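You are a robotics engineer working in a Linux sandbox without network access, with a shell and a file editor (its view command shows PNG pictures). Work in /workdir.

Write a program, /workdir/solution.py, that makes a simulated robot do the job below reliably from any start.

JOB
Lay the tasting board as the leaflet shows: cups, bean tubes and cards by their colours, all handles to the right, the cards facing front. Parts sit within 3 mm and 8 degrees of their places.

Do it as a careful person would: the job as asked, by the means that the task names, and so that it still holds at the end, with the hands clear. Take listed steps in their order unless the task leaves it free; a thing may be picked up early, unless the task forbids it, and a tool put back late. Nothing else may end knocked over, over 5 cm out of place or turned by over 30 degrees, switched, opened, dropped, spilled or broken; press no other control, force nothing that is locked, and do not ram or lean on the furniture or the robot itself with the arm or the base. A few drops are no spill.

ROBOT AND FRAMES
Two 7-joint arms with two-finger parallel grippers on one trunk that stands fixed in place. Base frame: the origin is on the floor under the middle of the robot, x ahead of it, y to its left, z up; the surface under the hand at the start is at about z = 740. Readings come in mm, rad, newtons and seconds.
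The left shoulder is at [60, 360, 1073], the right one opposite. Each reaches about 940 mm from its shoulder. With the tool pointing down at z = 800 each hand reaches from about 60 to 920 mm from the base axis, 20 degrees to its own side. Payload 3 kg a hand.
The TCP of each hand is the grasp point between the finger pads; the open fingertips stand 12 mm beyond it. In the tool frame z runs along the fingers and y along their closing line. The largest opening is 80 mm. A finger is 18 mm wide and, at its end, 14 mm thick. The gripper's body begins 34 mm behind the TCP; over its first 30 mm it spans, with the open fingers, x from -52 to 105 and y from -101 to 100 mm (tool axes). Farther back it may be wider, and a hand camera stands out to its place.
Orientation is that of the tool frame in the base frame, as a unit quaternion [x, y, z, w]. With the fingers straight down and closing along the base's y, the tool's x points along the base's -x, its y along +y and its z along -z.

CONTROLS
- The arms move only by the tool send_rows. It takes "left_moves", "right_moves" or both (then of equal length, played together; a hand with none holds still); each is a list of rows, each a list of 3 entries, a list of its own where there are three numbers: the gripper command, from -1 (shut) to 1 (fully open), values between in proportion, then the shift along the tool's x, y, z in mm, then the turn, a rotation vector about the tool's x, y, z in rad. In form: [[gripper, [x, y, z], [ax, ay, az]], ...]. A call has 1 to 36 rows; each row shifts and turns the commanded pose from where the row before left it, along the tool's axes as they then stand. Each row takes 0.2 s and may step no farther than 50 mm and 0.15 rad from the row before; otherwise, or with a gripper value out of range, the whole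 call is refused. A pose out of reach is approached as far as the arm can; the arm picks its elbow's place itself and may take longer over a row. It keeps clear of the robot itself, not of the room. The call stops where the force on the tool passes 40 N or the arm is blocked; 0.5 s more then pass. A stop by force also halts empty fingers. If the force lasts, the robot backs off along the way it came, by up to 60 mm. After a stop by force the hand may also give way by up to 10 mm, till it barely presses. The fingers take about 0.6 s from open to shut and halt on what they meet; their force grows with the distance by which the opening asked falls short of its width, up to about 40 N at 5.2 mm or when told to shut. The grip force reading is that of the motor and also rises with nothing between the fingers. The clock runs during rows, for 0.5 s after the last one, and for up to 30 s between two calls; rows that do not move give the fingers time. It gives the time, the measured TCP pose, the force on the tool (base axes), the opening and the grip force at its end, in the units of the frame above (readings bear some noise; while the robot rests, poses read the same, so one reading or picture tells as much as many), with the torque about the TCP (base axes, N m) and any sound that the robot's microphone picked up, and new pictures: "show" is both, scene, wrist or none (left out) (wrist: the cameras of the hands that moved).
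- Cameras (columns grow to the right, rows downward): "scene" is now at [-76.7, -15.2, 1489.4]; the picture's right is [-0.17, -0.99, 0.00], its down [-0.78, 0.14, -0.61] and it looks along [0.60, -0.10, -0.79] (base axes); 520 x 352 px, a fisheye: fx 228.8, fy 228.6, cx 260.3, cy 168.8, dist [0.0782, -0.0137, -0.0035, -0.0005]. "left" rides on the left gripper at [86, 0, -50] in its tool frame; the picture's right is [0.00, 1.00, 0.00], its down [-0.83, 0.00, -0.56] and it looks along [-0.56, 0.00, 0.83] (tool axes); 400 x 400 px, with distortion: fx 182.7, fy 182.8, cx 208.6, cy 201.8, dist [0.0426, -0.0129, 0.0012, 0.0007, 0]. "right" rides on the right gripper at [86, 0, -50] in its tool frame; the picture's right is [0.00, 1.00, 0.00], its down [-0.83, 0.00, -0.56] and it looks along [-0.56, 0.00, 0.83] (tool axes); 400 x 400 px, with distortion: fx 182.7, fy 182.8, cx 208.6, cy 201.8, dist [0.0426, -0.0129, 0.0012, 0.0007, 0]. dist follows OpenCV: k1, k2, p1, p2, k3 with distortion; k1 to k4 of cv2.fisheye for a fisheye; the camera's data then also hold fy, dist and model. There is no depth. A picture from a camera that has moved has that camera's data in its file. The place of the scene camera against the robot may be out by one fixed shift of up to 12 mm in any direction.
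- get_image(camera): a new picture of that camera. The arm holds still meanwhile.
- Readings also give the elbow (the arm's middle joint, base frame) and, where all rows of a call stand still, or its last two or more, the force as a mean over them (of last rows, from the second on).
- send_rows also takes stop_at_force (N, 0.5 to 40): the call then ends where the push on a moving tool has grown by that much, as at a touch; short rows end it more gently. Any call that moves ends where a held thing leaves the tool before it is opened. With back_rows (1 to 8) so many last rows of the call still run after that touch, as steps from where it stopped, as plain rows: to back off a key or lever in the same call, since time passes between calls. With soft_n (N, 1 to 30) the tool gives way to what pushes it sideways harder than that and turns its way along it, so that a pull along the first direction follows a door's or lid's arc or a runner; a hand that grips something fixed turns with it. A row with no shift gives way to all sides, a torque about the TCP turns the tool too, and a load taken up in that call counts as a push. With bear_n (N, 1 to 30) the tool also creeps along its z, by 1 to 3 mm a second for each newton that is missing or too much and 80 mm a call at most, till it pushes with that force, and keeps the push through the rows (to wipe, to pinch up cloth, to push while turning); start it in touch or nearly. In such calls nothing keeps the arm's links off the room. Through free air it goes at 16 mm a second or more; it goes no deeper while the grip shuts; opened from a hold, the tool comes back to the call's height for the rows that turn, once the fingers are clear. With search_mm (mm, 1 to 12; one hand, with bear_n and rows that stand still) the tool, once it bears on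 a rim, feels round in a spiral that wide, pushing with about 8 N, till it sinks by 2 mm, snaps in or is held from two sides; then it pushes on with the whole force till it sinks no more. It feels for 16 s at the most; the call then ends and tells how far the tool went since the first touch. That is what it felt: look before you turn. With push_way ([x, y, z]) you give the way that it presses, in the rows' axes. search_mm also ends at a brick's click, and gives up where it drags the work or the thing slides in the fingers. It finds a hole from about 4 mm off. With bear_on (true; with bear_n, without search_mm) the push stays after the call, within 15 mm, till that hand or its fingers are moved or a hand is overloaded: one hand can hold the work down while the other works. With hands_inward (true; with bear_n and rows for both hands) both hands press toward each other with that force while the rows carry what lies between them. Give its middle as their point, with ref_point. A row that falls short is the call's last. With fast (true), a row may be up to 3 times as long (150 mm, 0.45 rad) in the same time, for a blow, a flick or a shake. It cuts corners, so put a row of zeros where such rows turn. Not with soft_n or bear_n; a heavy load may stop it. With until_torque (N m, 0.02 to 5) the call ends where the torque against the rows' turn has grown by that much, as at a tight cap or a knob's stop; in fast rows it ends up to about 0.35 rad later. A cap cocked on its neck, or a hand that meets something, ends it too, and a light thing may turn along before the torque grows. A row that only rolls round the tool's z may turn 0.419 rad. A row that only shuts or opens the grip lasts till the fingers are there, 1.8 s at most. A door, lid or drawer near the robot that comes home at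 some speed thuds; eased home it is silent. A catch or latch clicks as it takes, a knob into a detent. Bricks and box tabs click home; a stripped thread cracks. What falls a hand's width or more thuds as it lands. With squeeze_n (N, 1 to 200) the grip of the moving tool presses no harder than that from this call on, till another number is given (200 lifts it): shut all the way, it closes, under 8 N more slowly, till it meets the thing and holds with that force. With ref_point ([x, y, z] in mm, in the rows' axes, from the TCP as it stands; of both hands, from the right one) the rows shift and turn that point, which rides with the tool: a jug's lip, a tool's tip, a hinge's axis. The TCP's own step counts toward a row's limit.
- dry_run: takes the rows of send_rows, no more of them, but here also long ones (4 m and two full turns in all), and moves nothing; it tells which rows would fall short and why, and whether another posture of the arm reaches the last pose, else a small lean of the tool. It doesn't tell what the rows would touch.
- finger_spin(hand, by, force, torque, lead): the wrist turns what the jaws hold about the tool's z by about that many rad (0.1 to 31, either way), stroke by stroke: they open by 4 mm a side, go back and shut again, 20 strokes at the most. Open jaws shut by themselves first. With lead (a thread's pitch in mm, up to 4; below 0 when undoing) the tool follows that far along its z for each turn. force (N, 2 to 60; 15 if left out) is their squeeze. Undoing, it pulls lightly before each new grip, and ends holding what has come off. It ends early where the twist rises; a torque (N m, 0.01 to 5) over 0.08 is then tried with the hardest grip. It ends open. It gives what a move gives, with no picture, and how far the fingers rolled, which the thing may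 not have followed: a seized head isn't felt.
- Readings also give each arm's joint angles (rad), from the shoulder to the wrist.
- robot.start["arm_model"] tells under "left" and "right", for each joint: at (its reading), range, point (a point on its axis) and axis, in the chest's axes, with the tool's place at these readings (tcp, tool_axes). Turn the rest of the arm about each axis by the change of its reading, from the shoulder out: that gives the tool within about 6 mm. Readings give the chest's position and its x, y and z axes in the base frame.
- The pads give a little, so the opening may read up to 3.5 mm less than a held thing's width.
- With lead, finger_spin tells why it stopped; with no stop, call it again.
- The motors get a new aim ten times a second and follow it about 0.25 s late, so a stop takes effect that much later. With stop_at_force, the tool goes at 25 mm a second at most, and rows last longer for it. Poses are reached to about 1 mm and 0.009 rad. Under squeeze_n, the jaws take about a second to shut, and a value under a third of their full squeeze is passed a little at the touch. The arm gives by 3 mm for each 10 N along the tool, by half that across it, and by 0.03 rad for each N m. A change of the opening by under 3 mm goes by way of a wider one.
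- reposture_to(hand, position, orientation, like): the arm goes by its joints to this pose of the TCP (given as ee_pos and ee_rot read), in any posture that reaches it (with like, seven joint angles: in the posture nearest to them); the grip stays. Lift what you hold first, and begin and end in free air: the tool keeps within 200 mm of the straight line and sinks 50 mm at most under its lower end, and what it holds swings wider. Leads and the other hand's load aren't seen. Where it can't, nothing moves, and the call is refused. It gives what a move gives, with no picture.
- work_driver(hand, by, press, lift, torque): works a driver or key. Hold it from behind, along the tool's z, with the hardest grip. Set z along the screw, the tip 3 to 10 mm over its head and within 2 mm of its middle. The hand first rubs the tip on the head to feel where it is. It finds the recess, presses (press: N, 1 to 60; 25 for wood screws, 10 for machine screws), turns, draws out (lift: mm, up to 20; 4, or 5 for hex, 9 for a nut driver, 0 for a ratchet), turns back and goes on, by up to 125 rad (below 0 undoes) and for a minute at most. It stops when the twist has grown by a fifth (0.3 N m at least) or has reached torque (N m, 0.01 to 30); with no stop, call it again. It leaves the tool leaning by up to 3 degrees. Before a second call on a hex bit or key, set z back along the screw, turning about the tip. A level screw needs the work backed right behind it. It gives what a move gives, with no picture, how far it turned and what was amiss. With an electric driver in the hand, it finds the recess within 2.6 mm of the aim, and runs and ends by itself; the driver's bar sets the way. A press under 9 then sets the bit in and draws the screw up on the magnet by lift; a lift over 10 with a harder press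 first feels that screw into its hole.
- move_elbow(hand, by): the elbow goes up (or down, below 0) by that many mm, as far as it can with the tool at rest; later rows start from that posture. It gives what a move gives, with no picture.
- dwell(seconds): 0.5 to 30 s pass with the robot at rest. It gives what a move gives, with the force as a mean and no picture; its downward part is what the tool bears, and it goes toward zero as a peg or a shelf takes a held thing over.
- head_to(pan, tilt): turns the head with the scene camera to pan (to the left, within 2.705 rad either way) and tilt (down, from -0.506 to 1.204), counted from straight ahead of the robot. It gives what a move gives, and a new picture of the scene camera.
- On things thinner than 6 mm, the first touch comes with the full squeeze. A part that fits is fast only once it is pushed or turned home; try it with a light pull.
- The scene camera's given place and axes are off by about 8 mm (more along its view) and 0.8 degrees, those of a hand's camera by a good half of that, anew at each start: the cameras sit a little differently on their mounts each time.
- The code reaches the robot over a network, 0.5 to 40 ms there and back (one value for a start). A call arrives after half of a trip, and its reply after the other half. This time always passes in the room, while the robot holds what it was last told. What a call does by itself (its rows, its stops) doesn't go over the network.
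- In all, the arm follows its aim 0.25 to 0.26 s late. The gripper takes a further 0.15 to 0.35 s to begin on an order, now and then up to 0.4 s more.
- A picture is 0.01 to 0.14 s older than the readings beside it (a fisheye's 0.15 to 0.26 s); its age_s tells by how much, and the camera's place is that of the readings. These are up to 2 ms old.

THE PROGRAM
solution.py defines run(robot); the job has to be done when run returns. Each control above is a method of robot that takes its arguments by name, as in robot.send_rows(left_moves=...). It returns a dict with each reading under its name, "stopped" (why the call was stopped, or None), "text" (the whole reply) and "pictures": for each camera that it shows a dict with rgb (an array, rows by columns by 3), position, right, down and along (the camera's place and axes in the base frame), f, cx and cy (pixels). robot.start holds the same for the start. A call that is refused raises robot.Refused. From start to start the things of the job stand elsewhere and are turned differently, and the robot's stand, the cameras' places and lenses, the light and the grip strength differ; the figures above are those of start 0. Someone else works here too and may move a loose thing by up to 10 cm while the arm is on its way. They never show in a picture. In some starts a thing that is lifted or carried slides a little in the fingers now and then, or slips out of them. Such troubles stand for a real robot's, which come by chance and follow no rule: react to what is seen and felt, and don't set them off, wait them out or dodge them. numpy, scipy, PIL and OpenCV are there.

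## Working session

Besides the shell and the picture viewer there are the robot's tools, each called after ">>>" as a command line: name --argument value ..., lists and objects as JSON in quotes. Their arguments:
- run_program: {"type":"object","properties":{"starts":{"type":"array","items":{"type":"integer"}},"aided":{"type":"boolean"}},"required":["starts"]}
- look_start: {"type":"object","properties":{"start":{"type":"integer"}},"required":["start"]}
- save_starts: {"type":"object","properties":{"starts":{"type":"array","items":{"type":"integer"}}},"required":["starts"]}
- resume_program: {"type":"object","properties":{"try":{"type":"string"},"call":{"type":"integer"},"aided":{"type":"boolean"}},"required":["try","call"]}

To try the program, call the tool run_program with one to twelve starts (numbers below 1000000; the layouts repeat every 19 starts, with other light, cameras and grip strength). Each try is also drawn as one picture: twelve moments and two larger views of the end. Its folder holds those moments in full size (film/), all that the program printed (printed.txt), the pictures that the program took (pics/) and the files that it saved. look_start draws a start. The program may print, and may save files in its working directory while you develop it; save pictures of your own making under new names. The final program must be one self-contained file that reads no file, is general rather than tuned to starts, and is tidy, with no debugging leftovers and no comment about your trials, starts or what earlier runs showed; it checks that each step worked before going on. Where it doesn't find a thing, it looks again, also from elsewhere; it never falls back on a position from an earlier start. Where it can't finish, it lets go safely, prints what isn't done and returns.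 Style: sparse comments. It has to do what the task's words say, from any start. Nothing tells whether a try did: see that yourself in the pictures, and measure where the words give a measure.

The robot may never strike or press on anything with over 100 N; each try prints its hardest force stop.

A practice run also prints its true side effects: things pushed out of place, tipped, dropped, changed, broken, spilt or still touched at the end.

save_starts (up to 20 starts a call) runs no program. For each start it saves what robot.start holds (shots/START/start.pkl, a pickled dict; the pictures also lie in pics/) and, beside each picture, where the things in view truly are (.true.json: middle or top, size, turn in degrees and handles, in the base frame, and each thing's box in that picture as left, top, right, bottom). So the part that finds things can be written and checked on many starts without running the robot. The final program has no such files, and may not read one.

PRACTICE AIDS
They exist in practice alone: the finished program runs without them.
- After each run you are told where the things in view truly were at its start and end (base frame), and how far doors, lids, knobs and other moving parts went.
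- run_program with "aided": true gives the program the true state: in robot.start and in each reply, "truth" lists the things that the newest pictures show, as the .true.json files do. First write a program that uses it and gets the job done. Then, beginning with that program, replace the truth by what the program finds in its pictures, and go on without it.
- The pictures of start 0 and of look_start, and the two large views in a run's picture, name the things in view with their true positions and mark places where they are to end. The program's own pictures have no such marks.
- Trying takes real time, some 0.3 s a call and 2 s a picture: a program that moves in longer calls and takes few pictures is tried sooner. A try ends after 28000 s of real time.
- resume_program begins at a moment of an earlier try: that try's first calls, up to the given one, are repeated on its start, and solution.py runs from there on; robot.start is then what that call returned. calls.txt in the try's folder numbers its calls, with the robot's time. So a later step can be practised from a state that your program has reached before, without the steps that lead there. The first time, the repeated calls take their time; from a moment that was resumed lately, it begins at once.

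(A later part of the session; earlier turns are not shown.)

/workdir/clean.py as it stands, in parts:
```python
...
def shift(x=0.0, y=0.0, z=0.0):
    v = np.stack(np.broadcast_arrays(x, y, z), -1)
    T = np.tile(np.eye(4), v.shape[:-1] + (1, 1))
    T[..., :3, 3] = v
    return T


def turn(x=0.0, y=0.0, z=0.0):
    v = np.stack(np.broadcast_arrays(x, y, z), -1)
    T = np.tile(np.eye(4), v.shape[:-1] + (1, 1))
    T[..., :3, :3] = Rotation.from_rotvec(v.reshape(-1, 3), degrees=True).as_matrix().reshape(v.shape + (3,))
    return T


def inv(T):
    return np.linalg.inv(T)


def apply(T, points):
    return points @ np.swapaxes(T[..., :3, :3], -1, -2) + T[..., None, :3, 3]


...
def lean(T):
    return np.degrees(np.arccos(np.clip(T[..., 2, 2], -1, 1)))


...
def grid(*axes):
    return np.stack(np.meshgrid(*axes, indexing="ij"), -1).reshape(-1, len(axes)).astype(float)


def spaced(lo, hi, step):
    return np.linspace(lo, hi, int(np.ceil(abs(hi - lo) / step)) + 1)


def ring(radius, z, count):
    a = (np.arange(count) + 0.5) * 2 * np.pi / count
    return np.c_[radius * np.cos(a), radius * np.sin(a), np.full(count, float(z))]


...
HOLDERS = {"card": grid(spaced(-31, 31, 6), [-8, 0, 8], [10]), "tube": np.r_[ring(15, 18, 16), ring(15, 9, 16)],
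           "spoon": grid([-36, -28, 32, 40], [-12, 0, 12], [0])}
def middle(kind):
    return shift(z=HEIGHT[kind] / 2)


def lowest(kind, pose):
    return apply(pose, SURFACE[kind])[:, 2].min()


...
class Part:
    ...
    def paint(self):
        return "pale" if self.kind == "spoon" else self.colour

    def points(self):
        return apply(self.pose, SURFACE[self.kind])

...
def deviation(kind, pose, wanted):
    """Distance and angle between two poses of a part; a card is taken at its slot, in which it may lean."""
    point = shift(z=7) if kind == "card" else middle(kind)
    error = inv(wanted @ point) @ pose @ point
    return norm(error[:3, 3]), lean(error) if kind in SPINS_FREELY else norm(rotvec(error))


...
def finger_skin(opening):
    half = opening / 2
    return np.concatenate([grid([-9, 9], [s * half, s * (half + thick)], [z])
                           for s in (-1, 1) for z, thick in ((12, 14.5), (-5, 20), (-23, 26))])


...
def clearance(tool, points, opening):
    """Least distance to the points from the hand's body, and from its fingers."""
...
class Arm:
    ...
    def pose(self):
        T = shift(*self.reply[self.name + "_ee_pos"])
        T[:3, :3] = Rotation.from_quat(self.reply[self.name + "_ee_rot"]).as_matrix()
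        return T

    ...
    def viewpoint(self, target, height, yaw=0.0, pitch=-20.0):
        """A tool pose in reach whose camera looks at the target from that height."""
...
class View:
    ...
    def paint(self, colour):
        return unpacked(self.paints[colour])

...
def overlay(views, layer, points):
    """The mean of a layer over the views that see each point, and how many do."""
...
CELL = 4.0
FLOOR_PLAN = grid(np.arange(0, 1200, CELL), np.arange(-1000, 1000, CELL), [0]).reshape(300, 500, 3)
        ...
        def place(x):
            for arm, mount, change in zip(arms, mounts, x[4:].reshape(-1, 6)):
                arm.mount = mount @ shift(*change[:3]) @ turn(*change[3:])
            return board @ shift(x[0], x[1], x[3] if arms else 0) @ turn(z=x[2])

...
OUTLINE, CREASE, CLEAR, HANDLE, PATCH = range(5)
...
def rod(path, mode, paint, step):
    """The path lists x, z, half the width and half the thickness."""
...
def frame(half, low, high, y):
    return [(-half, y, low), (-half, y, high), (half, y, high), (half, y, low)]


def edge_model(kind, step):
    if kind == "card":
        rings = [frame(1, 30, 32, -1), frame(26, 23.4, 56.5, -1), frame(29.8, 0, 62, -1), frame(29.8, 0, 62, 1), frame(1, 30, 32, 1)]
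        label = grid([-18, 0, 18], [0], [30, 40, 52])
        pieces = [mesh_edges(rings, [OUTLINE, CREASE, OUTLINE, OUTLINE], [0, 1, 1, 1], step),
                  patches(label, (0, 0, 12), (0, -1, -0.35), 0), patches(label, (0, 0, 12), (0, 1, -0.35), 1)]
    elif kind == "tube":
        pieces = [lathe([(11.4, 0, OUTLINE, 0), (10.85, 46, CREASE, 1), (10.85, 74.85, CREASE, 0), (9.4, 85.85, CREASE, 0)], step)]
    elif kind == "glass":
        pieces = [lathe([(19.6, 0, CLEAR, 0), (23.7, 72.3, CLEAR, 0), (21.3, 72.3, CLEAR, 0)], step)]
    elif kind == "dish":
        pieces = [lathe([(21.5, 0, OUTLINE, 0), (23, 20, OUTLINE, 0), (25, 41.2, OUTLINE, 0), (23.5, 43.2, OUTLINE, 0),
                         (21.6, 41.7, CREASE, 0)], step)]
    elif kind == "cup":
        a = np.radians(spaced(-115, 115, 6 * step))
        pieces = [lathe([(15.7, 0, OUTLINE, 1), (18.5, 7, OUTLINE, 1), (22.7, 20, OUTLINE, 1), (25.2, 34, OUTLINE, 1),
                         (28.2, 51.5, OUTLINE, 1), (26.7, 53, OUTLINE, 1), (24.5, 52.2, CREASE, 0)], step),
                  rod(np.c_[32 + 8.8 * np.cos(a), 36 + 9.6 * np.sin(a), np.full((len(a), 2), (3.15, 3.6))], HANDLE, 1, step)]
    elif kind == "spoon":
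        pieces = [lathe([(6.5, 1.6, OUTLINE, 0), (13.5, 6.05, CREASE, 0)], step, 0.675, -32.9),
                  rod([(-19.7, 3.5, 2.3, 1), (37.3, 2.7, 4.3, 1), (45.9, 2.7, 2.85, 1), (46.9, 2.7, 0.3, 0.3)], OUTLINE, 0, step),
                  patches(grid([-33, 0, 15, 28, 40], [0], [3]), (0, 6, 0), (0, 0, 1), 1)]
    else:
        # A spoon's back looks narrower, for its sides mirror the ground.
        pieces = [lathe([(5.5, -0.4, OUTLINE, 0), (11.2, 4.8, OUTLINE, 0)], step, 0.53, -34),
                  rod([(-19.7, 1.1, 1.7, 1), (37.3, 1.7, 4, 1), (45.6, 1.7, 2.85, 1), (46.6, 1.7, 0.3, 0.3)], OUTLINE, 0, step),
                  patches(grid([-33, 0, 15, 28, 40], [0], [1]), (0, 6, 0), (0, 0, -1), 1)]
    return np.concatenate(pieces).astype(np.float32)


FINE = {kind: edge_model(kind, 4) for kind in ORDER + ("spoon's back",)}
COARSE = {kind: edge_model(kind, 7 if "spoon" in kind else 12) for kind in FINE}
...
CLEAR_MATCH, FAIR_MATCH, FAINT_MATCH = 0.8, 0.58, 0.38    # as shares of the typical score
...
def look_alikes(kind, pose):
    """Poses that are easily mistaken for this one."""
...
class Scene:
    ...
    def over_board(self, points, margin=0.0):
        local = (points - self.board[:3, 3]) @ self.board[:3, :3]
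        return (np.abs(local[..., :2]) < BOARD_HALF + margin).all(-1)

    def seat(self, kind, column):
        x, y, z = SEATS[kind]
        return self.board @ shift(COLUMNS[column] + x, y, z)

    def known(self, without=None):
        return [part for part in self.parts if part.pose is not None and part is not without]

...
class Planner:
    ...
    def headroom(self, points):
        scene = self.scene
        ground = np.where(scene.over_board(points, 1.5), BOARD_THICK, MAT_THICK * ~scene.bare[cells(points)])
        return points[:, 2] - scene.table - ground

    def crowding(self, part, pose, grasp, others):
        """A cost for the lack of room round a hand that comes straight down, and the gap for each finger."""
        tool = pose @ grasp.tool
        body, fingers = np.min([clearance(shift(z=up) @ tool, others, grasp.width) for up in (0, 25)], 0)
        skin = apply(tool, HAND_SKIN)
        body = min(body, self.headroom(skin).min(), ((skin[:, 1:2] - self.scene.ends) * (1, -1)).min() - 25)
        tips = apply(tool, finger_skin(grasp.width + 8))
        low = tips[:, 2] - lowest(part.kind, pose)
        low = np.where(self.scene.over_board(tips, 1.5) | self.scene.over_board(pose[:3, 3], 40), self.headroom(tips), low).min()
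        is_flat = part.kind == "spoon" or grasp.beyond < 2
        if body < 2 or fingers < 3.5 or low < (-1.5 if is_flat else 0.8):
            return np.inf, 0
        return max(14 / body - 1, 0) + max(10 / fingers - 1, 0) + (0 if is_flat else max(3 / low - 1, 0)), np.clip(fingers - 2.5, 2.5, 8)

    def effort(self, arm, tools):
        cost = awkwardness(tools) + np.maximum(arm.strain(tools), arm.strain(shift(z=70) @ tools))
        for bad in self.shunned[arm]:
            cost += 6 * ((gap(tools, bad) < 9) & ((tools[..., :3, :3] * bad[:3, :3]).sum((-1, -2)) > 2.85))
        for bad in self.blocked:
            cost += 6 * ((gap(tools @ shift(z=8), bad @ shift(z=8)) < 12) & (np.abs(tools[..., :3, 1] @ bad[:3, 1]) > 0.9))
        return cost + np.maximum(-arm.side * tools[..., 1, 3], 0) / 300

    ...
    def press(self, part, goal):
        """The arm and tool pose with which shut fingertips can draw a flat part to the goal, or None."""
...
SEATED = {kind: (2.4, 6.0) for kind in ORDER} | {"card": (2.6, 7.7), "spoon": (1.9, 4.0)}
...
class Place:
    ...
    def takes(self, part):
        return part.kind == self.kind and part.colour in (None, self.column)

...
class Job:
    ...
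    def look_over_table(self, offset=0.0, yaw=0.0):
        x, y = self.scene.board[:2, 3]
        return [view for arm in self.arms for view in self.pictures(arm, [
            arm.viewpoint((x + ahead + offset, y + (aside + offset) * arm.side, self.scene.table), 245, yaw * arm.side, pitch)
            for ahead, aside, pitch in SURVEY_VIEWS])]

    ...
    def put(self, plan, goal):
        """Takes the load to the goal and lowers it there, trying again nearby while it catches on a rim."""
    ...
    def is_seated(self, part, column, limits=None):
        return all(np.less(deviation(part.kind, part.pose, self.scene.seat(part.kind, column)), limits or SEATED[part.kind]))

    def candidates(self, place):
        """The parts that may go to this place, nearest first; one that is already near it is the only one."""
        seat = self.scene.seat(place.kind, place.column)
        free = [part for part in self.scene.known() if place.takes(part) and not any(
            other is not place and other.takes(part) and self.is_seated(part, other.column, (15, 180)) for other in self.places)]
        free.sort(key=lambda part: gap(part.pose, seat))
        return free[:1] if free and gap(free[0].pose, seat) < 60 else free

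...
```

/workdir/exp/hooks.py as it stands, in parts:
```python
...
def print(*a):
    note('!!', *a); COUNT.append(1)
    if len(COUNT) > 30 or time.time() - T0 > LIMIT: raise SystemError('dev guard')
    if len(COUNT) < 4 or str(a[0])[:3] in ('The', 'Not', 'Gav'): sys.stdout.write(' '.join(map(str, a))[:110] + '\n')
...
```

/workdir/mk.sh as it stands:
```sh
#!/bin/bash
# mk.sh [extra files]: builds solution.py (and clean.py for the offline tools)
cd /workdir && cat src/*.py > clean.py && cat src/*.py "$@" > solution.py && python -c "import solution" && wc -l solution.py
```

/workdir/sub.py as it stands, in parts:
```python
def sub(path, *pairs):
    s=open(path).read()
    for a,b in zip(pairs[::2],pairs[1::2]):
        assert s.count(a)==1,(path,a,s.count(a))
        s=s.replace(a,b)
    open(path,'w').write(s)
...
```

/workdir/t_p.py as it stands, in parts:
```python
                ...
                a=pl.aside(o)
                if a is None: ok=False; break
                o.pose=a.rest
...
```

```bash
cd /workdir && awk 'length>124 {print FILENAME":"FNR": "$0}' src/*.py
```

```text
src/c_arm.py:149:         """The line of unwound poses in pieces over which the elbow creeps but little; a wrist near its end drives it most."""
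src/d_view.py:145:     return tuple(np.clip((points[..., k] - FLOOR_PLAN[0, 0, k]) / CELL + 0.5, 0, FLOOR_PLAN.shape[k] - 1).astype(int) for k in (0, 1))
src/e_find.py:56:         rings = [frame(1, 30, 32, -1), frame(26, 23.4, 56.5, -1), frame(29.8, 0, 62, -1), frame(29.8, 0, 62, 1), frame(1, 30, 32, 1)]
src/e_find.py:61:         pieces = [lathe([(11.4, 0, OUTLINE, 0), (10.85, 46, CREASE, 1), (10.85, 74.85, CREASE, 0), (9.4, 85.85, CREASE, 0)], step)]
src/e_find.py:71:                   rod(np.c_[32 + 8.8 * np.cos(a), 36 + 9.6 * np.sin(a), np.full((len(a), 2), (3.15, 3.6))], HANDLE, 1, step)]
src/e_find.py:74:                   rod([(-19.7, 3.5, 2.3, 1), (37.3, 2.7, 4.3, 1), (45.9, 2.7, 2.85, 1), (46.9, 2.7, 0.3, 0.3)], OUTLINE, 0, step),
src/e_find.py:79:                   rod([(-19.7, 1.1, 1.7, 1), (37.3, 1.7, 4, 1), (45.6, 1.7, 2.85, 1), (46.6, 1.7, 0.3, 0.3)], OUTLINE, 0, step),
src/e_find.py:93:                                                        frame(half + 1, low - 1, high + 1, 0)])), [OUTLINE, CREASE], [0, 0], 12)
src/e_find.py:147:         support, length = sum(np.hstack([evidence(view, some, colour, batch, level) for batch in batches]) for view in views)
src/f_scene.py:21:         return pose @ middle(kind) @ np.array([turn(z=z) @ turn(y=y) for z, y in grid((0, 180), range(0, 360, 90))]) @ inv(middle(kind))
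src/f_scene.py:26:         turns = (turns[:, None] @ shift(z=rise) @ turn(*np.outer(np.cross(pose[:3, 2], (0, 0, 1)), pitch))).reshape(-1, 4, 4)
src/f_scene.py:39:     above, below = (max(agreement(views, apply(pose, BOWL + (0, 0, z))) for z in levels) for levels in ((6, 8, 10), (2, 0, -2)))
src/f_scene.py:55:         return 0.25 + overlay(facing, lambda view: view.paint("brown"), apply(pose, ring(9, 36, 8)))[0].mean() if facing else 0.6
src/f_scene.py:93:         if kind in HOLDERS and lean(pose) < 15 and not self.over_board(pose[:3, 3]) and abs(pose[2, 3] - self.table - rest) < 3:
src/f_scene.py:184:         propped, better = best_of(rated(side, spread, side @ middle(kind), levels=(2, 2, 1, 1, 1, 0, 0, 0)) for side in sides)
src/g_plan.py:99:         low = np.where(self.scene.over_board(tips, 1.5) | self.scene.over_board(pose[:3, 3], 40), self.headroom(tips), low).min()
src/g_plan.py:103:         return max(14 / body - 1, 0) + max(10 / fingers - 1, 0) + (0 if is_flat else max(3 / low - 1, 0)), np.clip(fingers - 2.5, 2.5, 8)
src/g_plan.py:122:             costs.append([taking + self.effort(arm, goal @ tools) + np.abs(twist - arm.twist(goal @ tools)) / 400 for goal in goals])
src/g_plan.py:165:             lying = [(sides @ T, shift(y=up * fall)) for fall in (0, 7, 14) for up, T in faces if up * part.pose[2, 1] > -0.5]
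src/g_plan.py:182:             least = np.minimum(least, [(self.effort(arm, halt @ tools[usable]) + put[usable]).min(initial=np.inf) for halt in halts])
src/g_plan.py:242:             if min(min(clearance(T, others, 0)) for T in way) > 2 and self.headroom(apply(way, finger_skin(4)).reshape(-1, 3)).min() > -1:
src/g_plan.py:255:             snags = (self.headroom(path.reshape(-1, 3)).reshape(path.shape[:2]) < -2).sum(1) + (tree.query(path)[0] < 4).sum(1)
src/g_plan.py:285:             lift = np.array([(heights[cells(body[..., :2] + one[:, None])] - body[..., 2]).max(-1).clip(0) for one in aside])
src/h_job.py:78:             arm.viewpoint((x + ahead + offset, y + (aside + offset) * arm.side, self.scene.table), 245, yaw * arm.side, pitch)
src/h_job.py:149:                 needed = np.interp(deviation(part.kind, pose, part.pose)[0], (3, 3.1, 12), (FAINT_MATCH, FAIR_MATCH, CLEAR_MATCH))
src/h_job.py:325:         return all(np.less(deviation(part.kind, part.pose, self.scene.seat(part.kind, column)), limits or SEATED[part.kind]))
src/h_job.py:331:             other is not place and other.takes(part) and self.is_seated(part, other.column, (15, 180)) for other in self.places)]
src/h_job.py:387:         is_in_groove = part.kind == "spoon" and self.is_seated(part, place.column, (7, 9)) and part.points()[:, 2].max() < seat[2, 3] + 7.5
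```

```bash
cd /workdir && export OMP_NUM_THREADS=1 && cp clean.py /tmp/before.py && cat > e1.py <<'E'
from sub import *
sub('src/c_arm.py','''"""The line of unwound poses in pieces over which the elbow creeps but little; a wrist near its end drives it most."""''',
'''"""Cuts a line of unwound poses into pieces over which the elbow creeps but little."""''')
sub('src/d_view.py','''    return tuple(np.clip((points[..., k] - FLOOR_PLAN[0, 0, k]) / CELL + 0.5, 0, FLOOR_PLAN.shape[k] - 1).astype(int) for k in (0, 1))''',
'''    return tuple(np.clip((points[..., k] - FLOOR_PLAN[0, 0, k]) / CELL + 0.5, 0, FLOOR_PLAN.shape[k] - 1).astype(int)
                 for k in (0, 1))''')
sub('src/e_find.py',
'''frame(29.8, 0, 62, -1), frame(29.8, 0, 62, 1), frame(1, 30, 32, 1)]''','''frame(29.8, 0, 62, -1),
                 frame(29.8, 0, 62, 1), frame(1, 30, 32, 1)]''',
'''(10.85, 74.85, CREASE, 0), (9.4, 85.85, CREASE, 0)], step)]''','''(10.85, 74.85, CREASE, 0),
                         (9.4, 85.85, CREASE, 0)], step)]''',
'''        a = np.radians(spaced(-115, 115, 6 * step))
''','''        a = np.radians(spaced(-115, 115, 6 * step))
        handle = np.c_[32 + 8.8 * np.cos(a), 36 + 9.6 * np.sin(a), np.full((len(a), 2), (3.15, 3.6))]
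''','''rod(np.c_[32 + 8.8 * np.cos(a), 36 + 9.6 * np.sin(a), np.full((len(a), 2), (3.15, 3.6))], HANDLE, 1, step)]''','''rod(handle, HANDLE, 1, step)]''',
'''    elif kind == "spoon":
''','''    elif kind == "spoon":
        handle = [(-19.7, 3.5, 2.3, 1), (37.3, 2.7, 4.3, 1), (45.9, 2.7, 2.85, 1), (46.9, 2.7, 0.3, 0.3)]
''','''rod([(-19.7, 3.5, 2.3, 1), (37.3, 2.7, 4.3, 1), (45.9, 2.7, 2.85, 1), (46.9, 2.7, 0.3, 0.3)], OUTLINE, 0, step),''','''rod(handle, OUTLINE, 0, step),''',
'''for its sides mirror the ground.
''','''for its sides mirror the ground.
        handle = [(-19.7, 1.1, 1.7, 1), (37.3, 1.7, 4, 1), (45.6, 1.7, 2.85, 1), (46.6, 1.7, 0.3, 0.3)]
''','''rod([(-19.7, 1.1, 1.7, 1), (37.3, 1.7, 4, 1), (45.6, 1.7, 2.85, 1), (46.6, 1.7, 0.3, 0.3)], OUTLINE, 0, step),''','''rod(handle, OUTLINE, 0, step),''',
'''frame(half + 1, low - 1, high + 1, 0)])), [OUTLINE, CREASE], [0, 0], 12)''','''frame(half + 1, low - 1, high + 1, 0)])),
               [OUTLINE, CREASE], [0, 0], 12)''',
'''for batch in batches]) for view in views)''','''for batch in batches])
                              for view in views)''')
sub('src/f_scene.py',
'''        return pose @ middle(kind) @ np.array([turn(z=z) @ turn(y=y) for z, y in grid((0, 180), range(0, 360, 90))]) @ inv(middle(kind))''',
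'''        about, roll = grid((0, 180), range(0, 360, 90)).T
        return pose @ middle(kind) @ turn(z=about) @ turn(y=roll) @ inv(middle(kind))''',
'''        turns = (turns[:, None] @ shift(z=rise) @ turn(*np.outer(np.cross(pose[:3, 2], (0, 0, 1)), pitch))).reshape(-1, 4, 4)''',
'''        pitched = turn(*np.outer(np.cross(pose[:3, 2], (0, 0, 1)), pitch))
        turns = (turns[:, None] @ shift(z=rise) @ pitched).reshape(-1, 4, 4)''',
'''for z in levels) for levels in ((6, 8, 10), (2, 0, -2)))''','''for z in levels)
                    for levels in ((6, 8, 10), (2, 0, -2)))''',
'''        return 0.25 + overlay(facing, lambda view: view.paint("brown"), apply(pose, ring(9, 36, 8)))[0].mean() if facing else 0.6''',
'''        sugar = apply(pose, ring(9, 36, 8))
        return 0.25 + overlay(facing, lambda view: view.paint("brown"), sugar)[0].mean() if facing else 0.6''',
'''        if kind in HOLDERS and lean(pose) < 15 and not self.over_board(pose[:3, 3]) and abs(pose[2, 3] - self.table - rest) < 3:''',
'''        is_on_tray = not self.over_board(pose[:3, 3]) and abs(pose[2, 3] - self.table - rest) < 3
        if kind in HOLDERS and lean(pose) < 15 and is_on_tray:''',
'''levels=(2, 2, 1, 1, 1, 0, 0, 0)) for side in sides)''','''levels=(2, 2, 1, 1, 1, 0, 0, 0))
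                                  for side in sides)''')
sub('src/g_plan.py',
'''        low = tips[:, 2] - lowest(part.kind, pose)
        low = np.where(self.scene.over_board(tips, 1.5) | self.scene.over_board(pose[:3, 3], 40), self.headroom(tips), low).min()''',
'''        at_board = self.scene.over_board(tips, 1.5) | self.scene.over_board(pose[:3, 3], 40)
        low = np.where(at_board, self.headroom(tips), tips[:, 2] - lowest(part.kind, pose)).min()''',
'''        return max(14 / body - 1, 0) + max(10 / fingers - 1, 0) + (0 if is_flat else max(3 / low - 1, 0)), np.clip(fingers - 2.5, 2.5, 8)''',
'''        cost = max(14 / body - 1, 0) + max(10 / fingers - 1, 0) + (0 if is_flat else max(3 / low - 1, 0))
        return cost, np.clip(fingers - 2.5, 2.5, 8)''',
''' / 400 for goal in goals])''',''' / 400
                          for goal in goals])''',
'''for fall in (0, 7, 14) for up, T in faces if''','''for fall in (0, 7, 14)
                     for up, T in faces if''',
'''            least = np.minimum(least, [(self.effort(arm, halt @ tools[usable]) + put[usable]).min(initial=np.inf) for halt in halts])''',
'''            least = np.minimum(least, [(self.effort(arm, halt @ tools[usable]) + put[usable]).min(initial=np.inf)
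                                       for halt in halts])''',
'''            if min(min(clearance(T, others, 0)) for T in way) > 2 and self.headroom(apply(way, finger_skin(4)).reshape(-1, 3)).min() > -1:''',
'''            if min(min(clearance(T, others, 0)) for T in way) > 2 and self.headroom(apply(way, finger_skin(4))).min() > -1:''',
'''        return points[:, 2] - scene.table - ground''','''        return points[..., 2] - scene.table - ground''',
'''            snags = (self.headroom(path.reshape(-1, 3)).reshape(path.shape[:2]) < -2).sum(1) + (tree.query(path)[0] < 4).sum(1)''',
'''            snags = (self.headroom(path) < -2).sum(1) + (tree.query(path)[0] < 4).sum(1)''',
'''.max(-1).clip(0) for one in aside])''','''.max(-1).clip(0)
                             for one in aside])''')
sub('src/h_job.py',
'''            arm.viewpoint((x + ahead + offset, y + (aside + offset) * arm.side, self.scene.table), 245, yaw * arm.side, pitch)''',
'''            arm.viewpoint((x + ahead + offset, y + (aside + offset) * arm.side, z), 245, yaw * arm.side, pitch)''',
'''        x, y = self.scene.board[:2, 3]
''','''        x, y, z = *self.scene.board[:2, 3], self.scene.table
''',
'''                needed = np.interp(deviation(part.kind, pose, part.pose)[0], (3, 3.1, 12), (FAINT_MATCH, FAIR_MATCH, CLEAR_MATCH))''',
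'''                distance, _ = deviation(part.kind, pose, part.pose)
                needed = np.interp(distance, (3, 3.1, 12), (FAINT_MATCH, FAIR_MATCH, CLEAR_MATCH))''',
'''        return all(np.less(deviation(part.kind, part.pose, self.scene.seat(part.kind, column)), limits or SEATED[part.kind]))''',
'''        error = deviation(part.kind, part.pose, self.scene.seat(part.kind, column))
        return all(np.less(error, limits or SEATED[part.kind]))''',
'''        free = [part for part in self.scene.known() if place.takes(part) and not any(
            other is not place and other.takes(part) and self.is_seated(part, other.column, (15, 180)) for other in self.places)]''',
'''        others = [other for other in self.places if other is not place]
        free = [part for part in self.scene.known() if place.takes(part) and not any(
            other.takes(part) and self.is_seated(part, other.column, (15, 180)) for other in others)]''',
'''        is_in_groove = part.kind == "spoon" and self.is_seated(part, place.column, (7, 9)) and part.points()[:, 2].max() < seat[2, 3] + 7.5
        if is_in_groove and self.planner.press(part, seat):''',
'''        is_in_groove = self.is_seated(part, place.column, (7, 9)) and part.points()[:, 2].max() < seat[2, 3] + 7.5
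        if part.kind == "spoon" and is_in_groove and self.planner.press(part, seat):''')
E
python e1.py && ./mk.sh && awk 'length>124' solution.py | wc -l && python - <<'E'
import sys; sys.path.insert(0,'/tmp'); import before as B, clean as C, numpy as np
print(all(np.array_equal(B.FINE[k],C.FINE[k]) and np.array_equal(B.COARSE[k],C.COARSE[k]) for k in B.FINE), np.array_equal(B.LEAFLET_EDGES,C.LEAFLET_EDGES))
T=C.shift(1,2,3)@C.turn(50,20,30)
print([np.allclose(B.look_alikes(k,T),C.look_alikes(k,T)) for k in C.ORDER])
E
python t_p.py 036_start76 spoon 4 0; python t_p.py 036_start76 card 4 0
```

```text
1941 solution.py
0
True True
[True, True, True, True, True, True]
2 [508, -363, 754] L180 r4:0>0 lean180@[460, -540] r9:25>62 lean0@[460, -540] r3:0>6 1s
1 [615, -185, 770] L180 dig['dish'] r3:0>0 lean180@[436, -112] r9:25>62 lean0@[436, -112] r2:0>6 3s
0 [546, -62, 770] L180 dig['green cup'] l9:25>62 lean0@[436, -20] l2:0>6 2s
0 [525, -90, 770] L180 dig['blue cup', 'glass'] NONE 3s
rss 394
2 [586, -170, 765] L90 r4:0>0 lean90@[562, -213] r9:30>60 0s
0 [648, -113, 765] L90 r4:0>0 lean90@[526, -52] l4:55>35 0s
1 [628, -112, 765] L90 r4:0>0 lean90@[627, -212] r8:30>60 0s
1 [680, -214, 765] L90 r4:0>0 lean90@[659, -212] r8:30>60 0s
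rss 383
```

```bash
cd /workdir && export OMP_NUM_THREADS=1 && sed -i "s/if a is None: ok=False; break/if a is None: ok=False; out.append('no:'+str(o)); break/" t_p.py && (timeout 550 python t_p.py 036_start76 spoon 24 0 > o1.txt & timeout 550 python t_p.py 036_start84 spoon 24 1 > o2.txt; wait; cat o1.txt o2.txt | cut -c1-150)
```

```text
2 [508, -363, 754] L180 r4:0>0 lean180@[460, -540] r9:25>62 lean0@[460, -540] r3:0>6 1s
1 [615, -185, 770] L180 dig['dish'] r3:0>0 lean180@[436, -112] r9:25>62 lean0@[436, -112] r2:0>6 3s
0 [546, -62, 770] L180 dig['green cup'] l9:25>62 lean0@[436, -20] l2:0>6 2s
0 [525, -90, 770] L180 dig['blue cup', 'glass'] no:spoon NONE 3s
2 [496, -356, 754] L180 r4:0>0 lean180@[436, -228] r9:25>62 lean0@[436, -224] r3:0>6 1s
1 [663, -328, 754] L180 r3:0>0 lean180@[816, -368] r5:25>62 lean0@[816, -436] r3:0>6 1s
1 [644, -302, 754] L180 r3:0>0 lean180@[632, -536] r4:25>62 lean0@[632, -536] r4:0>6 1s
0 [533, -153, 770] L180 dig[] r3:0>0 lean180@[436, -40] l9:25>62 lean0@[436, -40] l2:0>6 3s
1 [619, -186, 770] L180 dig['glass'] r9:25>62 lean0@[816, -436] r3:0>6 2s
2 [458, -440, 754] L180 dig[] r5:25>62 lean0@[552, -540] r3:0>6 2s
0 [522, -319, 754] L180 r3:0>0 lean180@[436, -224] r9:25>62 lean0@[436, -220] r7:0>6 1s
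1 [691, -391, 754] L180 r10:25>62 lean0@[668, -536] r4:0>6 0s
2 [484, -363, 754] L180 dig[] r9:25>62 lean0@[436, -224] r3:0>6 2s
2 [476, -381, 754] L180 dig[] r8:25>62 lean0@[440, -540] r3:0>6 2s
2 [474, -308, 754] L180 r6:0>0 lean180@[512, -540] r8:25>62 lean0@[584, -540] r3:0>6 1s
0 [590, -366, 754] L180 r5:0>0 lean180@[632, -536] r4:25>62 lean0@[632, -536] r4:0>6 1s
1 [651, -426, 754] L180 r3:0>0 lean180@[640, -536] r4:25>62 lean0@[640, -536] r4:0>6 1s
2 [463, -424, 754] L180 r3:0>0 lean180@[480, -540] r4:25>62 lean0@[480, -540] r3:0>6 1s
2 [485, -344, 754] L180 r4:0>0 lean180@[436, -228] r9:25>62 lean0@[436, -224] r3:0>6 1s
2 [499, -299, 754] L180 r3:0>0 lean180@[436, -228] r9:25>62 lean0@[436, -224] r3:0>6 1s
2 [566, -406, 754] L180 r4:25>62 lean0@[572, -540] r3:0>6 0s
2 [469, -417, 754] L180 r5:0>0 lean180@[480, -540] r5:25>62 lean0@[480, -540] r3:0>6 1s
0 [533, -408, 754] L180 r7:25>62 lean0@[436, -228] r3:0>6 0s
2 [493, -318, 754] L180 dig[] r9:25>62 lean0@[436, -152] r2:0>6 2s
rss 395Traceback (most recent call last):
  File "/workdir/t_p.py", line 7, in <module>
    for p,c in zip([p for p in sc.parts if p.kind==k],['blue'] if k=='dish' else COLUMNS): sc.vacate(k,p.pose); p.pose=sc.seat(k,c)
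                                                                                           ~~~~~~~~~^^^^^^^^^^
  File "/workdir/clean.py", line 1027, in vacate
    is_on_tray = not self.over_board(pose[:3, 3]) and abs(pose[2, 3] - self.table - rest) < 3
                                     ~~~~^^^^^^^
TypeError: 'NoneType' object is not subscriptable
```

```bash
cd /workdir && ./mk.sh && cp -r src old/src_041 && md5sum solution.py && tail -12 solution.py
```

```text
1941 solution.py
0dc0846acea1eade6977309329671a30  solution.py
                print(why)
        left = [f"{place.kind} of the {place.column} column" for place in self.unfinished((3, 8))]
        print("Not done: " + ", ".join(left) if left else "The board is laid.")


def run(robot):
    job = Job(robot)
    try:
        job.work()
    except (Trouble, robot.Refused) as why:
        print("Gave up:", why)
    job.finish()
```

>>> run_program --starts '[95,96,97,98,99,100,101,102]'

```text
start 95: the program ran to its end; ended at 1163 s after 787 calls; force stops 1, the hardest at 40 N; side effects: none; picture: runs/041_start95/film.png
truly, at the start (base frame, mm): tasting board middle [592.0, -52.0, 752.0], turned -89.0 degrees; red origin card middle [590.0, -316.0, 779.0], turned -90.0 degrees; red bean tube middle [700.0, -395.0, 791.0], turned -90.0 degrees; small water glass middle [622.0, 220.0, 784.0], turned 174.0 degrees; red tasting cup middle [683.0, 354.0, 774.0], turned 35.0 degrees; tasting spoon middle [477.0, -454.0, 759.0], turned 0.0 degrees; green origin card middle [710.0, -316.0, 779.0], turned -90.0 degrees; green bean tube middle [490.0, -395.0, 791.0], turned -90.0 degrees; small water glass middle [698.0, 260.0, 784.0], turned -35.0 degrees; green tasting cup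 middle [471.0, 371.0, 774.0], turned -108.0 degrees; tasting spoon middle [595.0, -454.0, 759.0], turned 0.0 degrees; blue origin card middle [470.0, -316.0, 779.0], turned -90.0 degrees; blue bean tube middle [595.0, -395.0, 791.0], turned -90.0 degrees; small water glass middle [436.0, 152.0, 776.0], turned -162.0 degrees; blue tasting cup middle [570.0, 368.0, 774.0], turned -58.0 degrees; tasting spoon middle [713.0, -454.0, 759.0], turned 0.0 degrees
truly, at the end (base frame, mm): tasting board middle [592.0, -52.0, 752.0], turned -89.0 degrees; red origin card middle [672.0, 85.0, 781.0], turned -89.0 degrees; red bean tube middle [620.0, 57.0, 789.0], turned -54.0 degrees; small water glass middle [620.0, 106.0, 790.0], turned 161.0 degrees; red tasting cup middle [552.0, 81.0, 780.0], turned -90.0 degrees; tasting spoon middle [503.0, 83.0, 764.0], turned -90.0 degrees; green origin card middle [673.0, -23.0, 781.0], turned -89.0 degrees; green bean tube middle [622.0, -52.0, 789.0], turned -59.0 degrees; small water glass middle [622.0, -110.0, 790.0], turned -65.0 degrees; green tasting cup middle [553.0, -27.0, 780.0], turned -90.0 degrees; tasting spoon middle [504.0, -26.0, 764.0], turned -89.0 degrees; blue origin card middle [675.0, -131.0, 781.0], turned -89.0 degrees; blue bean tube middle [624.0, -159.0, 789.0], turned -74.0 degrees; small water glass middle [621.0, -2.0, 790.0], turned -175.0 degrees; blue tasting cup middle [556.0, -135.0, 780.0], turned -85.0 degrees; tasting spoon middle [506.0, -132.0, 764.0], turned -90.0 degrees
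the red card may not be where it should be
the red card may not be where it should be
the dish may not be where it should be
the green cup may not be where it should be
the spoon may not be where it should be
the spoon may not be where it should be
The board is laid.

start 96: the program ran to its end; ended at 1094 s after 724 calls; force stops 0; side effects: none; picture: runs/041_start96/film.png
truly, at the start (base frame, mm): tasting board middle [556.0, 25.0, 752.0], turned -91.0 degrees; red origin card middle [527.0, -260.0, 779.0], turned -89.0 degrees; red bean tube middle [638.0, -338.0, 791.0], turned -89.0 degrees; small water glass middle [388.0, 31.0, 776.0], turned -65.0 degrees; red tasting cup middle [610.0, 394.0, 774.0], turned -70.0 degrees; tasting spoon middle [415.0, -399.0, 759.0], turned 1.0 degrees; green origin card middle [647.0, -259.0, 779.0], turned -89.0 degrees; green bean tube middle [428.0, -340.0, 791.0], turned -89.0 degrees; small water glass middle [709.0, 267.0, 784.0], turned 77.0 degrees; green tasting cup middle [421.0, 394.0, 774.0], turned -105.0 degrees; tasting spoon middle [533.0, -398.0, 759.0], turned 1.0 degrees; blue origin card middle [407.0, -261.0, 779.0], turned -89.0 degrees; blue bean tube middle [533.0, -339.0, 791.0], turned -89.0 degrees; small water glass middle [508.0, 517.0, 776.0], turned -62.0 degrees; blue tasting cup middle [520.0, 395.0, 774.0], turned -55.0 degrees; tasting spoon middle [651.0, -396.0, 759.0], turned 1.0 degrees
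truly, at the end (base frame, mm): tasting board middle [556.0, 25.0, 752.0], turned -91.0 degrees; red origin card middle [639.0, 159.0, 781.0], turned -91.0 degrees; red bean tube middle [588.0, 133.0, 789.0], turned -78.0 degrees; small water glass middle [586.0, 75.0, 790.0], turned -51.0 degrees; red tasting cup middle [520.0, 158.0, 780.0], turned -90.0 degrees; tasting spoon middle [468.0, 54.0, 764.0], turned -91.0 degrees; green origin card middle [638.0, 52.0, 781.0], turned -90.0 degrees; green bean tube middle [585.0, 25.0, 789.0], turned -61.0 degrees; small water glass middle [588.0, 182.0, 790.0], turned 61.0 degrees; green tasting cup middle [518.0, 50.0, 780.0], turned -96.0 degrees; tasting spoon middle [471.0, 162.0, 764.0], turned -91.0 degrees; blue origin card middle [636.0, -56.0, 781.0], turned -91.0 degrees; blue bean tube middle [585.0, -84.0, 789.0], turned -60.0 degrees; small water glass middle [586.0, -34.0, 790.0], turned -123.0 degrees; blue tasting cup middle [517.0, -58.0, 780.0], turned -91.0 degrees; tasting spoon middle [468.0, -54.0, 764.0], turned -91.0 degrees
the red card may not be where it should be
the right hand holds nothing
the right arm stopped: stopped in row 11 (right hand): the held thing left the tool; the commanded pose is now the measured one
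the red tube may not be where it should be
the right hand holds nothing
the right arm stopped: stopped in row 1 (right hand): the held thing left the tool; the commanded pose is now the measured one
the spoon may not be where it should be
the spoon may not be where it should be
The board is laid.

start 97: the program ran to its end; ended at 1105 s after 720 calls; force stops 0; side effects: none; picture: runs/041_start97/film.png
truly, at the start (base frame, mm): tasting board middle [469.0, -44.0, 752.0], turned -91.0 degrees; red origin card middle [482.0, -323.0, 779.0], turned -86.0 degrees; red bean tube middle [597.0, -395.0, 791.0], turned -86.0 degrees; small water glass middle [335.0, 265.0, 784.0], turned 37.0 degrees; red tasting cup middle [550.0, 365.0, 774.0], turned -70.0 degrees; tasting spoon middle [378.0, -468.0, 759.0], turned 4.0 degrees; green origin card middle [602.0, -315.0, 779.0], turned -86.0 degrees; green bean tube middle [388.0, -408.0, 791.0], turned -86.0 degrees; small water glass middle [521.0, 273.0, 784.0], turned 177.0 degrees; green tasting cup middle [361.0, 365.0, 774.0], turned -105.0 degrees; tasting spoon middle [496.0, -460.0, 759.0], turned 4.0 degrees; blue origin card middle [363.0, -330.0, 779.0], turned -86.0 degrees; blue bean tube middle [492.0, -401.0, 791.0], turned -86.0 degrees; small water glass middle [316.0, 94.0, 776.0], turned -80.0 degrees; blue tasting cup middle [460.0, 366.0, 774.0], turned -55.0 degrees; tasting spoon middle [614.0, -453.0, 759.0], turned 4.0 degrees
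truly, at the end (base frame, mm): tasting board middle [469.0, -44.0, 752.0], turned -91.0 degrees; red origin card middle [554.0, 90.0, 781.0], turned -91.0 degrees; red bean tube middle [501.0, 63.0, 789.0], turned -53.0 degrees; small water glass middle [498.0, -102.0, 790.0], turned -39.0 degrees; red tasting cup middle [433.0, 90.0, 780.0], turned -92.0 degrees; tasting spoon middle [385.0, 94.0, 764.0], turned -91.0 degrees; green origin card middle [551.0, -16.0, 781.0], turned -91.0 degrees; green bean tube middle [499.0, -45.0, 789.0], turned -42.0 degrees; small water glass middle [502.0, 113.0, 790.0], turned 161.0 degrees; green tasting cup middle [432.0, -18.0, 780.0], turned -91.0 degrees; tasting spoon middle [384.0, -14.0, 764.0], turned -92.0 degrees; blue origin card middle [549.0, -124.0, 781.0], turned -91.0 degrees; blue bean tube middle [497.0, -153.0, 789.0], turned -57.0 degrees; small water glass middle [501.0, 5.0, 790.0], turned -81.0 degrees; blue tasting cup middle [430.0, -126.0, 780.0], turned -91.0 degrees; tasting spoon middle [381.0, -124.0, 764.0], turned -91.0 degrees
the right hand holds nothing
the right arm stopped: stopped in row 31 (right hand): the held thing left the tool; the commanded pose is now the measured one
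the red tube may not be where it should be
the spoon may not be where it should be
The board is laid.

start 98: the program ran to its end; ended at 933 s after 599 calls; force stops 0; side effects: none; picture: runs/041_start98/film.png
truly, at the start (base frame, mm): tasting board middle [591.0, 111.0, 752.0], turned -93.0 degrees; red origin card middle [575.0, -171.0, 779.0], turned -87.0 degrees; red bean tube middle [690.0, -243.0, 791.0], turned -87.0 degrees; small water glass middle [429.0, 253.0, 776.0], turned 164.0 degrees; red tasting cup middle [662.0, 493.0, 774.0], turned -69.0 degrees; tasting spoon middle [471.0, -315.0, 759.0], turned 3.0 degrees; green origin card middle [695.0, -164.0, 779.0], turned -87.0 degrees; green bean tube middle [480.0, -256.0, 791.0], turned -87.0 degrees; small water glass middle [695.0, 375.0, 784.0], turned 64.0 degrees; green tasting cup middle [472.0, 489.0, 774.0], turned -104.0 degrees; tasting spoon middle [589.0, -308.0, 759.0], turned 3.0 degrees; blue origin card middle [456.0, -178.0, 779.0], turned -87.0 degrees; blue bean tube middle [585.0, -250.0, 791.0], turned -87.0 degrees; small water glass middle [438.0, 382.0, 784.0], turned 109.0 degrees; blue tasting cup middle [572.0, 492.0, 774.0], turned -54.0 degrees; tasting spoon middle [706.0, -301.0, 759.0], turned 3.0 degrees
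truly, at the end (base frame, mm): tasting board middle [591.0, 111.0, 752.0], turned -93.0 degrees; red origin card middle [679.0, 242.0, 781.0], turned -93.0 degrees; red bean tube middle [627.0, 217.0, 789.0], turned -59.0 degrees; small water glass middle [624.0, 159.0, 790.0], turned 162.0 degrees; red tasting cup middle [560.0, 245.0, 780.0], turned -92.0 degrees; tasting spoon middle [505.0, 143.0, 764.0], turned -92.0 degrees; green origin card middle [674.0, 135.0, 781.0], turned -93.0 degrees; green bean tube middle [622.0, 109.0, 789.0], turned -59.0 degrees; small water glass middle [628.0, 267.0, 790.0], turned 47.0 degrees; green tasting cup middle [554.0, 137.0, 780.0], turned -92.0 degrees; tasting spoon middle [511.0, 251.0, 764.0], turned -92.0 degrees; blue origin card middle [669.0, 27.0, 781.0], turned -93.0 degrees; blue bean tube middle [616.0, 1.0, 789.0], turned -59.0 degrees; small water glass middle [619.0, 50.0, 790.0], turned 77.0 degrees; blue tasting cup middle [550.0, 29.0, 780.0], turned -93.0 degrees; tasting spoon middle [501.0, 36.0, 764.0], turned -91.0 degrees
the spoon may not be where it should be
The board is laid.

start 99: the program ran to its end; ended at 936 s after 612 calls; force stops 0; side effects: none; picture: runs/041_start99/film.png
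truly, at the start (base frame, mm): tasting board middle [458.0, -84.0, 752.0], turned -90.0 degrees; red origin card middle [445.0, -347.0, 779.0], turned -88.0 degrees; red bean tube middle [557.0, -423.0, 791.0], turned -88.0 degrees; small water glass middle [499.0, 202.0, 784.0], turned 148.0 degrees; red tasting cup middle [510.0, 294.0, 774.0], turned -70.0 degrees; tasting spoon middle [335.0, -488.0, 759.0], turned 2.0 degrees; green origin card middle [565.0, -343.0, 779.0], turned -88.0 degrees; green bean tube middle [347.0, -428.0, 791.0], turned -88.0 degrees; small water glass middle [297.0, 100.0, 776.0], turned -108.0 degrees; green tasting cup middle [332.0, 278.0, 774.0], turned -94.0 degrees; tasting spoon middle [453.0, -484.0, 759.0], turned 2.0 degrees; blue origin card middle [325.0, -350.0, 779.0], turned -88.0 degrees; blue bean tube middle [452.0, -425.0, 791.0], turned -88.0 degrees; small water glass middle [292.0, -92.0, 776.0], turned 84.0 degrees; blue tasting cup middle [420.0, 295.0, 774.0], turned -55.0 degrees; tasting spoon middle [571.0, -481.0, 759.0], turned 2.0 degrees
truly, at the end (base frame, mm): tasting board middle [458.0, -84.0, 752.0], turned -90.0 degrees; red origin card middle [539.0, 52.0, 781.0], turned -90.0 degrees; red bean tube middle [487.0, 24.0, 789.0], turned -43.0 degrees; small water glass middle [486.0, 75.0, 790.0], turned 133.0 degrees; red tasting cup middle [419.0, 49.0, 780.0], turned -89.0 degrees; tasting spoon middle [370.0, 52.0, 764.0], turned -90.0 degrees; green origin card middle [540.0, -55.0, 781.0], turned -90.0 degrees; green bean tube middle [489.0, -83.0, 789.0], turned -43.0 degrees; small water glass middle [488.0, -141.0, 790.0], turned -152.0 degrees; green tasting cup middle [419.0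, -59.0, 780.0], turned -90.0 degrees; tasting spoon middle [371.0, -56.0, 764.0], turned -89.0 degrees; blue origin card middle [541.0, -163.0, 781.0], turned -90.0 degrees; blue bean tube middle [489.0, -191.0, 789.0], turned -58.0 degrees; small water glass middle [487.0, -34.0, 790.0], turned 70.0 degrees; blue tasting cup middle [421.0, -167.0, 780.0], turned -90.0 degrees; tasting spoon middle [372.0, -164.0, 764.0], turned -91.0 degrees
the green cup may not be where it should be
The board is laid.

start 100: the program ran to its end; ended at 885 s after 593 calls; force stops 0; side effects: none; picture: runs/041_start100/film.png
truly, at the start (base frame, mm): tasting board middle [529.0, 24.0, 752.0], turned -91.0 degrees; red origin card middle [543.0, -246.0, 779.0], turned -92.0 degrees; red bean tube middle [670.0, -345.0, 791.0], turned -151.0 degrees; small water glass middle [743.0, 366.0, 776.0], turned -45.0 degrees; red tasting cup middle [590.0, 410.0, 774.0], turned -102.0 degrees; tasting spoon middle [426.0, -380.0, 759.0], turned -2.0 degrees; green origin card middle [663.0, -250.0, 779.0], turned -92.0 degrees; green bean tube middle [441.0, -321.0, 791.0], turned -92.0 degrees; small water glass middle [467.0, 312.0, 784.0], turned -176.0 degrees; green tasting cup middle [395.0, 410.0, 774.0], turned -104.0 degrees; tasting spoon middle [543.0, -384.0, 759.0], turned -2.0 degrees; blue origin card middle [423.0, -241.0, 779.0], turned -92.0 degrees; blue bean tube middle [546.0, -325.0, 791.0], turned -92.0 degrees; small water glass middle [574.0, 308.0, 784.0], turned 38.0 degrees; blue tasting cup middle [494.0, 413.0, 774.0], turned -54.0 degrees; tasting spoon middle [661.0, -388.0, 759.0], turned -2.0 degrees
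truly, at the end (base frame, mm): tasting board middle [529.0, 24.0, 752.0], turned -91.0 degrees; red origin card middle [612.0, 159.0, 781.0], turned -91.0 degrees; red bean tube middle [561.0, 132.0, 789.0], turned -107.0 degrees; small water glass middle [559.0, -34.0, 790.0], turned -91.0 degrees; red tasting cup middle [492.0, 158.0, 780.0], turned -91.0 degrees; tasting spoon middle [443.0, 161.0, 764.0], turned -91.0 degrees; green origin card middle [611.0, 51.0, 781.0], turned -91.0 degrees; green bean tube middle [559.0, 24.0, 789.0], turned -63.0 degrees; small water glass middle [559.0, 73.0, 790.0], turned 154.0 degrees; green tasting cup middle [492.0, 49.0, 780.0], turned -91.0 degrees; tasting spoon middle [442.0, 54.0, 764.0], turned -91.0 degrees; blue origin card middle [610.0, -57.0, 781.0], turned -91.0 degrees; blue bean tube middle [558.0, -84.0, 789.0], turned -63.0 degrees; small water glass middle [561.0, 181.0, 790.0], turned 23.0 degrees; blue tasting cup middle [490.0, -59.0, 780.0], turned -91.0 degrees; tasting spoon middle [442.0, -54.0, 764.0], turned -91.0 degrees
The board is laid.

start 101: the program ran to its end; ended at 863 s after 588 calls; force stops 0; side effects: none; picture: runs/041_start101/film.png
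truly, at the start (base frame, mm): tasting board middle [660.0, -38.0, 752.0], turned -86.0 degrees; red origin card middle [635.0, -316.0, 779.0], turned -91.0 degrees; red bean tube middle [744.0, -397.0, 791.0], turned -91.0 degrees; small water glass middle [488.0, 139.0, 761.0], turned -13.0 degrees; red tasting cup middle [697.0, 359.0, 774.0], turned -70.0 degrees; tasting spoon middle [520.0, -451.0, 759.0], turned -1.0 degrees; green origin card middle [755.0, -318.0, 779.0], turned -91.0 degrees; green bean tube middle [534.0, -393.0, 791.0], turned -91.0 degrees; small water glass middle [491.0, 52.0, 776.0], turned -150.0 degrees; green tasting cup middle [502.0, 347.0, 774.0], turned -83.0 degrees; tasting spoon middle [638.0, -454.0, 759.0], turned -1.0 degrees; blue origin card middle [515.0, -313.0, 779.0], turned -91.0 degrees; blue bean tube middle [639.0, -395.0, 791.0], turned -91.0 degrees; small water glass middle [674.0, 257.0, 784.0], turned -90.0 degrees; blue tasting cup middle [607.0, 359.0, 774.0], turned -55.0 degrees; tasting spoon middle [756.0, -456.0, 759.0], turned -1.0 degrees
truly, at the end (base frame, mm): tasting board middle [660.0, -38.0, 752.0], turned -86.0 degrees; red origin card middle [732.0, 103.0, 781.0], turned -86.0 degrees; red bean tube middle [683.0, 73.0, 789.0], turned -58.0 degrees; small water glass middle [694.0, -94.0, 790.0], turned -45.0 degrees; red tasting cup middle [613.0, 93.0, 780.0], turned -86.0 degrees; tasting spoon middle [564.0, 92.0, 764.0], turned -85.0 degrees; green origin card middle [740.0, -5.0, 781.0], turned -86.0 degrees; green bean tube middle [689.0, -35.0, 789.0], turned -57.0 degrees; small water glass middle [686.0, 15.0, 790.0], turned -146.0 degrees; green tasting cup middle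 [620.0, -15.0, 780.0], turned -86.0 degrees; tasting spoon middle [571.0, -15.0, 764.0], turned -86.0 degrees; blue origin card middle [746.0, -113.0, 781.0], turned -86.0 degrees; blue bean tube middle [696.0, -143.0, 789.0], turned -72.0 degrees; small water glass middle [679.0, 121.0, 790.0], turned -100.0 degrees; blue tasting cup middle [627.0, -123.0, 780.0], turned -86.0 degrees; tasting spoon middle [578.0, -124.0, 764.0], turned -87.0 degrees
the blue card may not be where it should be
The board is laid.

start 102: the program ran to its end; ended at 888 s after 563 calls; force stops 0; side effects: none; picture: runs/041_start102/film.png
truly, at the start (base frame, mm): tasting board middle [653.0, 21.0, 752.0], turned -93.0 degrees; red origin card middle [617.0, -268.0, 779.0], turned -90.0 degrees; red bean tube middle [728.0, -347.0, 791.0], turned -90.0 degrees; small water glass middle [524.0, 309.0, 784.0], turned -85.0 degrees; red tasting cup middle [700.0, 428.0, 774.0], turned -65.0 degrees; tasting spoon middle [505.0, -407.0, 759.0], turned 0.0 degrees; green origin card middle [737.0, -268.0, 779.0], turned -90.0 degrees; green bean tube middle [518.0, -348.0, 791.0], turned -90.0 degrees; small water glass middle [622.0, 318.0, 784.0], turned 156.0 degrees; green tasting cup middle [512.0, 410.0, 774.0], turned -100.0 degrees; tasting spoon middle [623.0, -406.0, 759.0], turned 0.0 degrees; blue origin card middle [497.0, -269.0, 779.0], turned -90.0 degrees; blue bean tube middle [623.0, -347.0, 791.0], turned -90.0 degrees; small water glass middle [478.0, 194.0, 776.0], turned -15.0 degrees; blue tasting cup middle [611.0, 420.0, 774.0], turned -50.0 degrees; tasting spoon middle [741.0, -406.0, 759.0], turned 0.0 degrees
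truly, at the end (base frame, mm): tasting board middle [653.0, 21.0, 752.0], turned -93.0 degrees; red origin card middle [741.0, 153.0, 781.0], turned -92.0 degrees; red bean tube middle [687.0, 129.0, 789.0], turned -48.0 degrees; small water glass middle [681.0, -38.0, 790.0], turned -117.0 degrees; red tasting cup middle [621.0, 156.0, 780.0], turned -92.0 degrees; tasting spoon middle [567.0, 52.0, 764.0], turned -93.0 degrees; green origin card middle [736.0, 46.0, 781.0], turned -92.0 degrees; green bean tube middle [682.0, 20.0, 789.0], turned -61.0 degrees; small water glass middle [690.0, 177.0, 790.0], turned 138.0 degrees; green tasting cup middle [616.0, 48.0, 780.0], turned -93.0 degrees; tasting spoon middle [571.0, 162.0, 764.0], turned -92.0 degrees; blue origin card middle [730.0, -63.0, 781.0], turned -93.0 degrees; blue bean tube middle [677.0, -88.0, 789.0], turned -62.0 degrees; small water glass middle [685.0, 70.0, 790.0], turned -17.0 degrees; blue tasting cup middle [611.0, -60.0, 780.0], turned -92.0 degrees; tasting spoon middle [562.0, -55.0, 764.0], turned -92.0 degrees
the spoon may not be where it should be
The board is laid.
```

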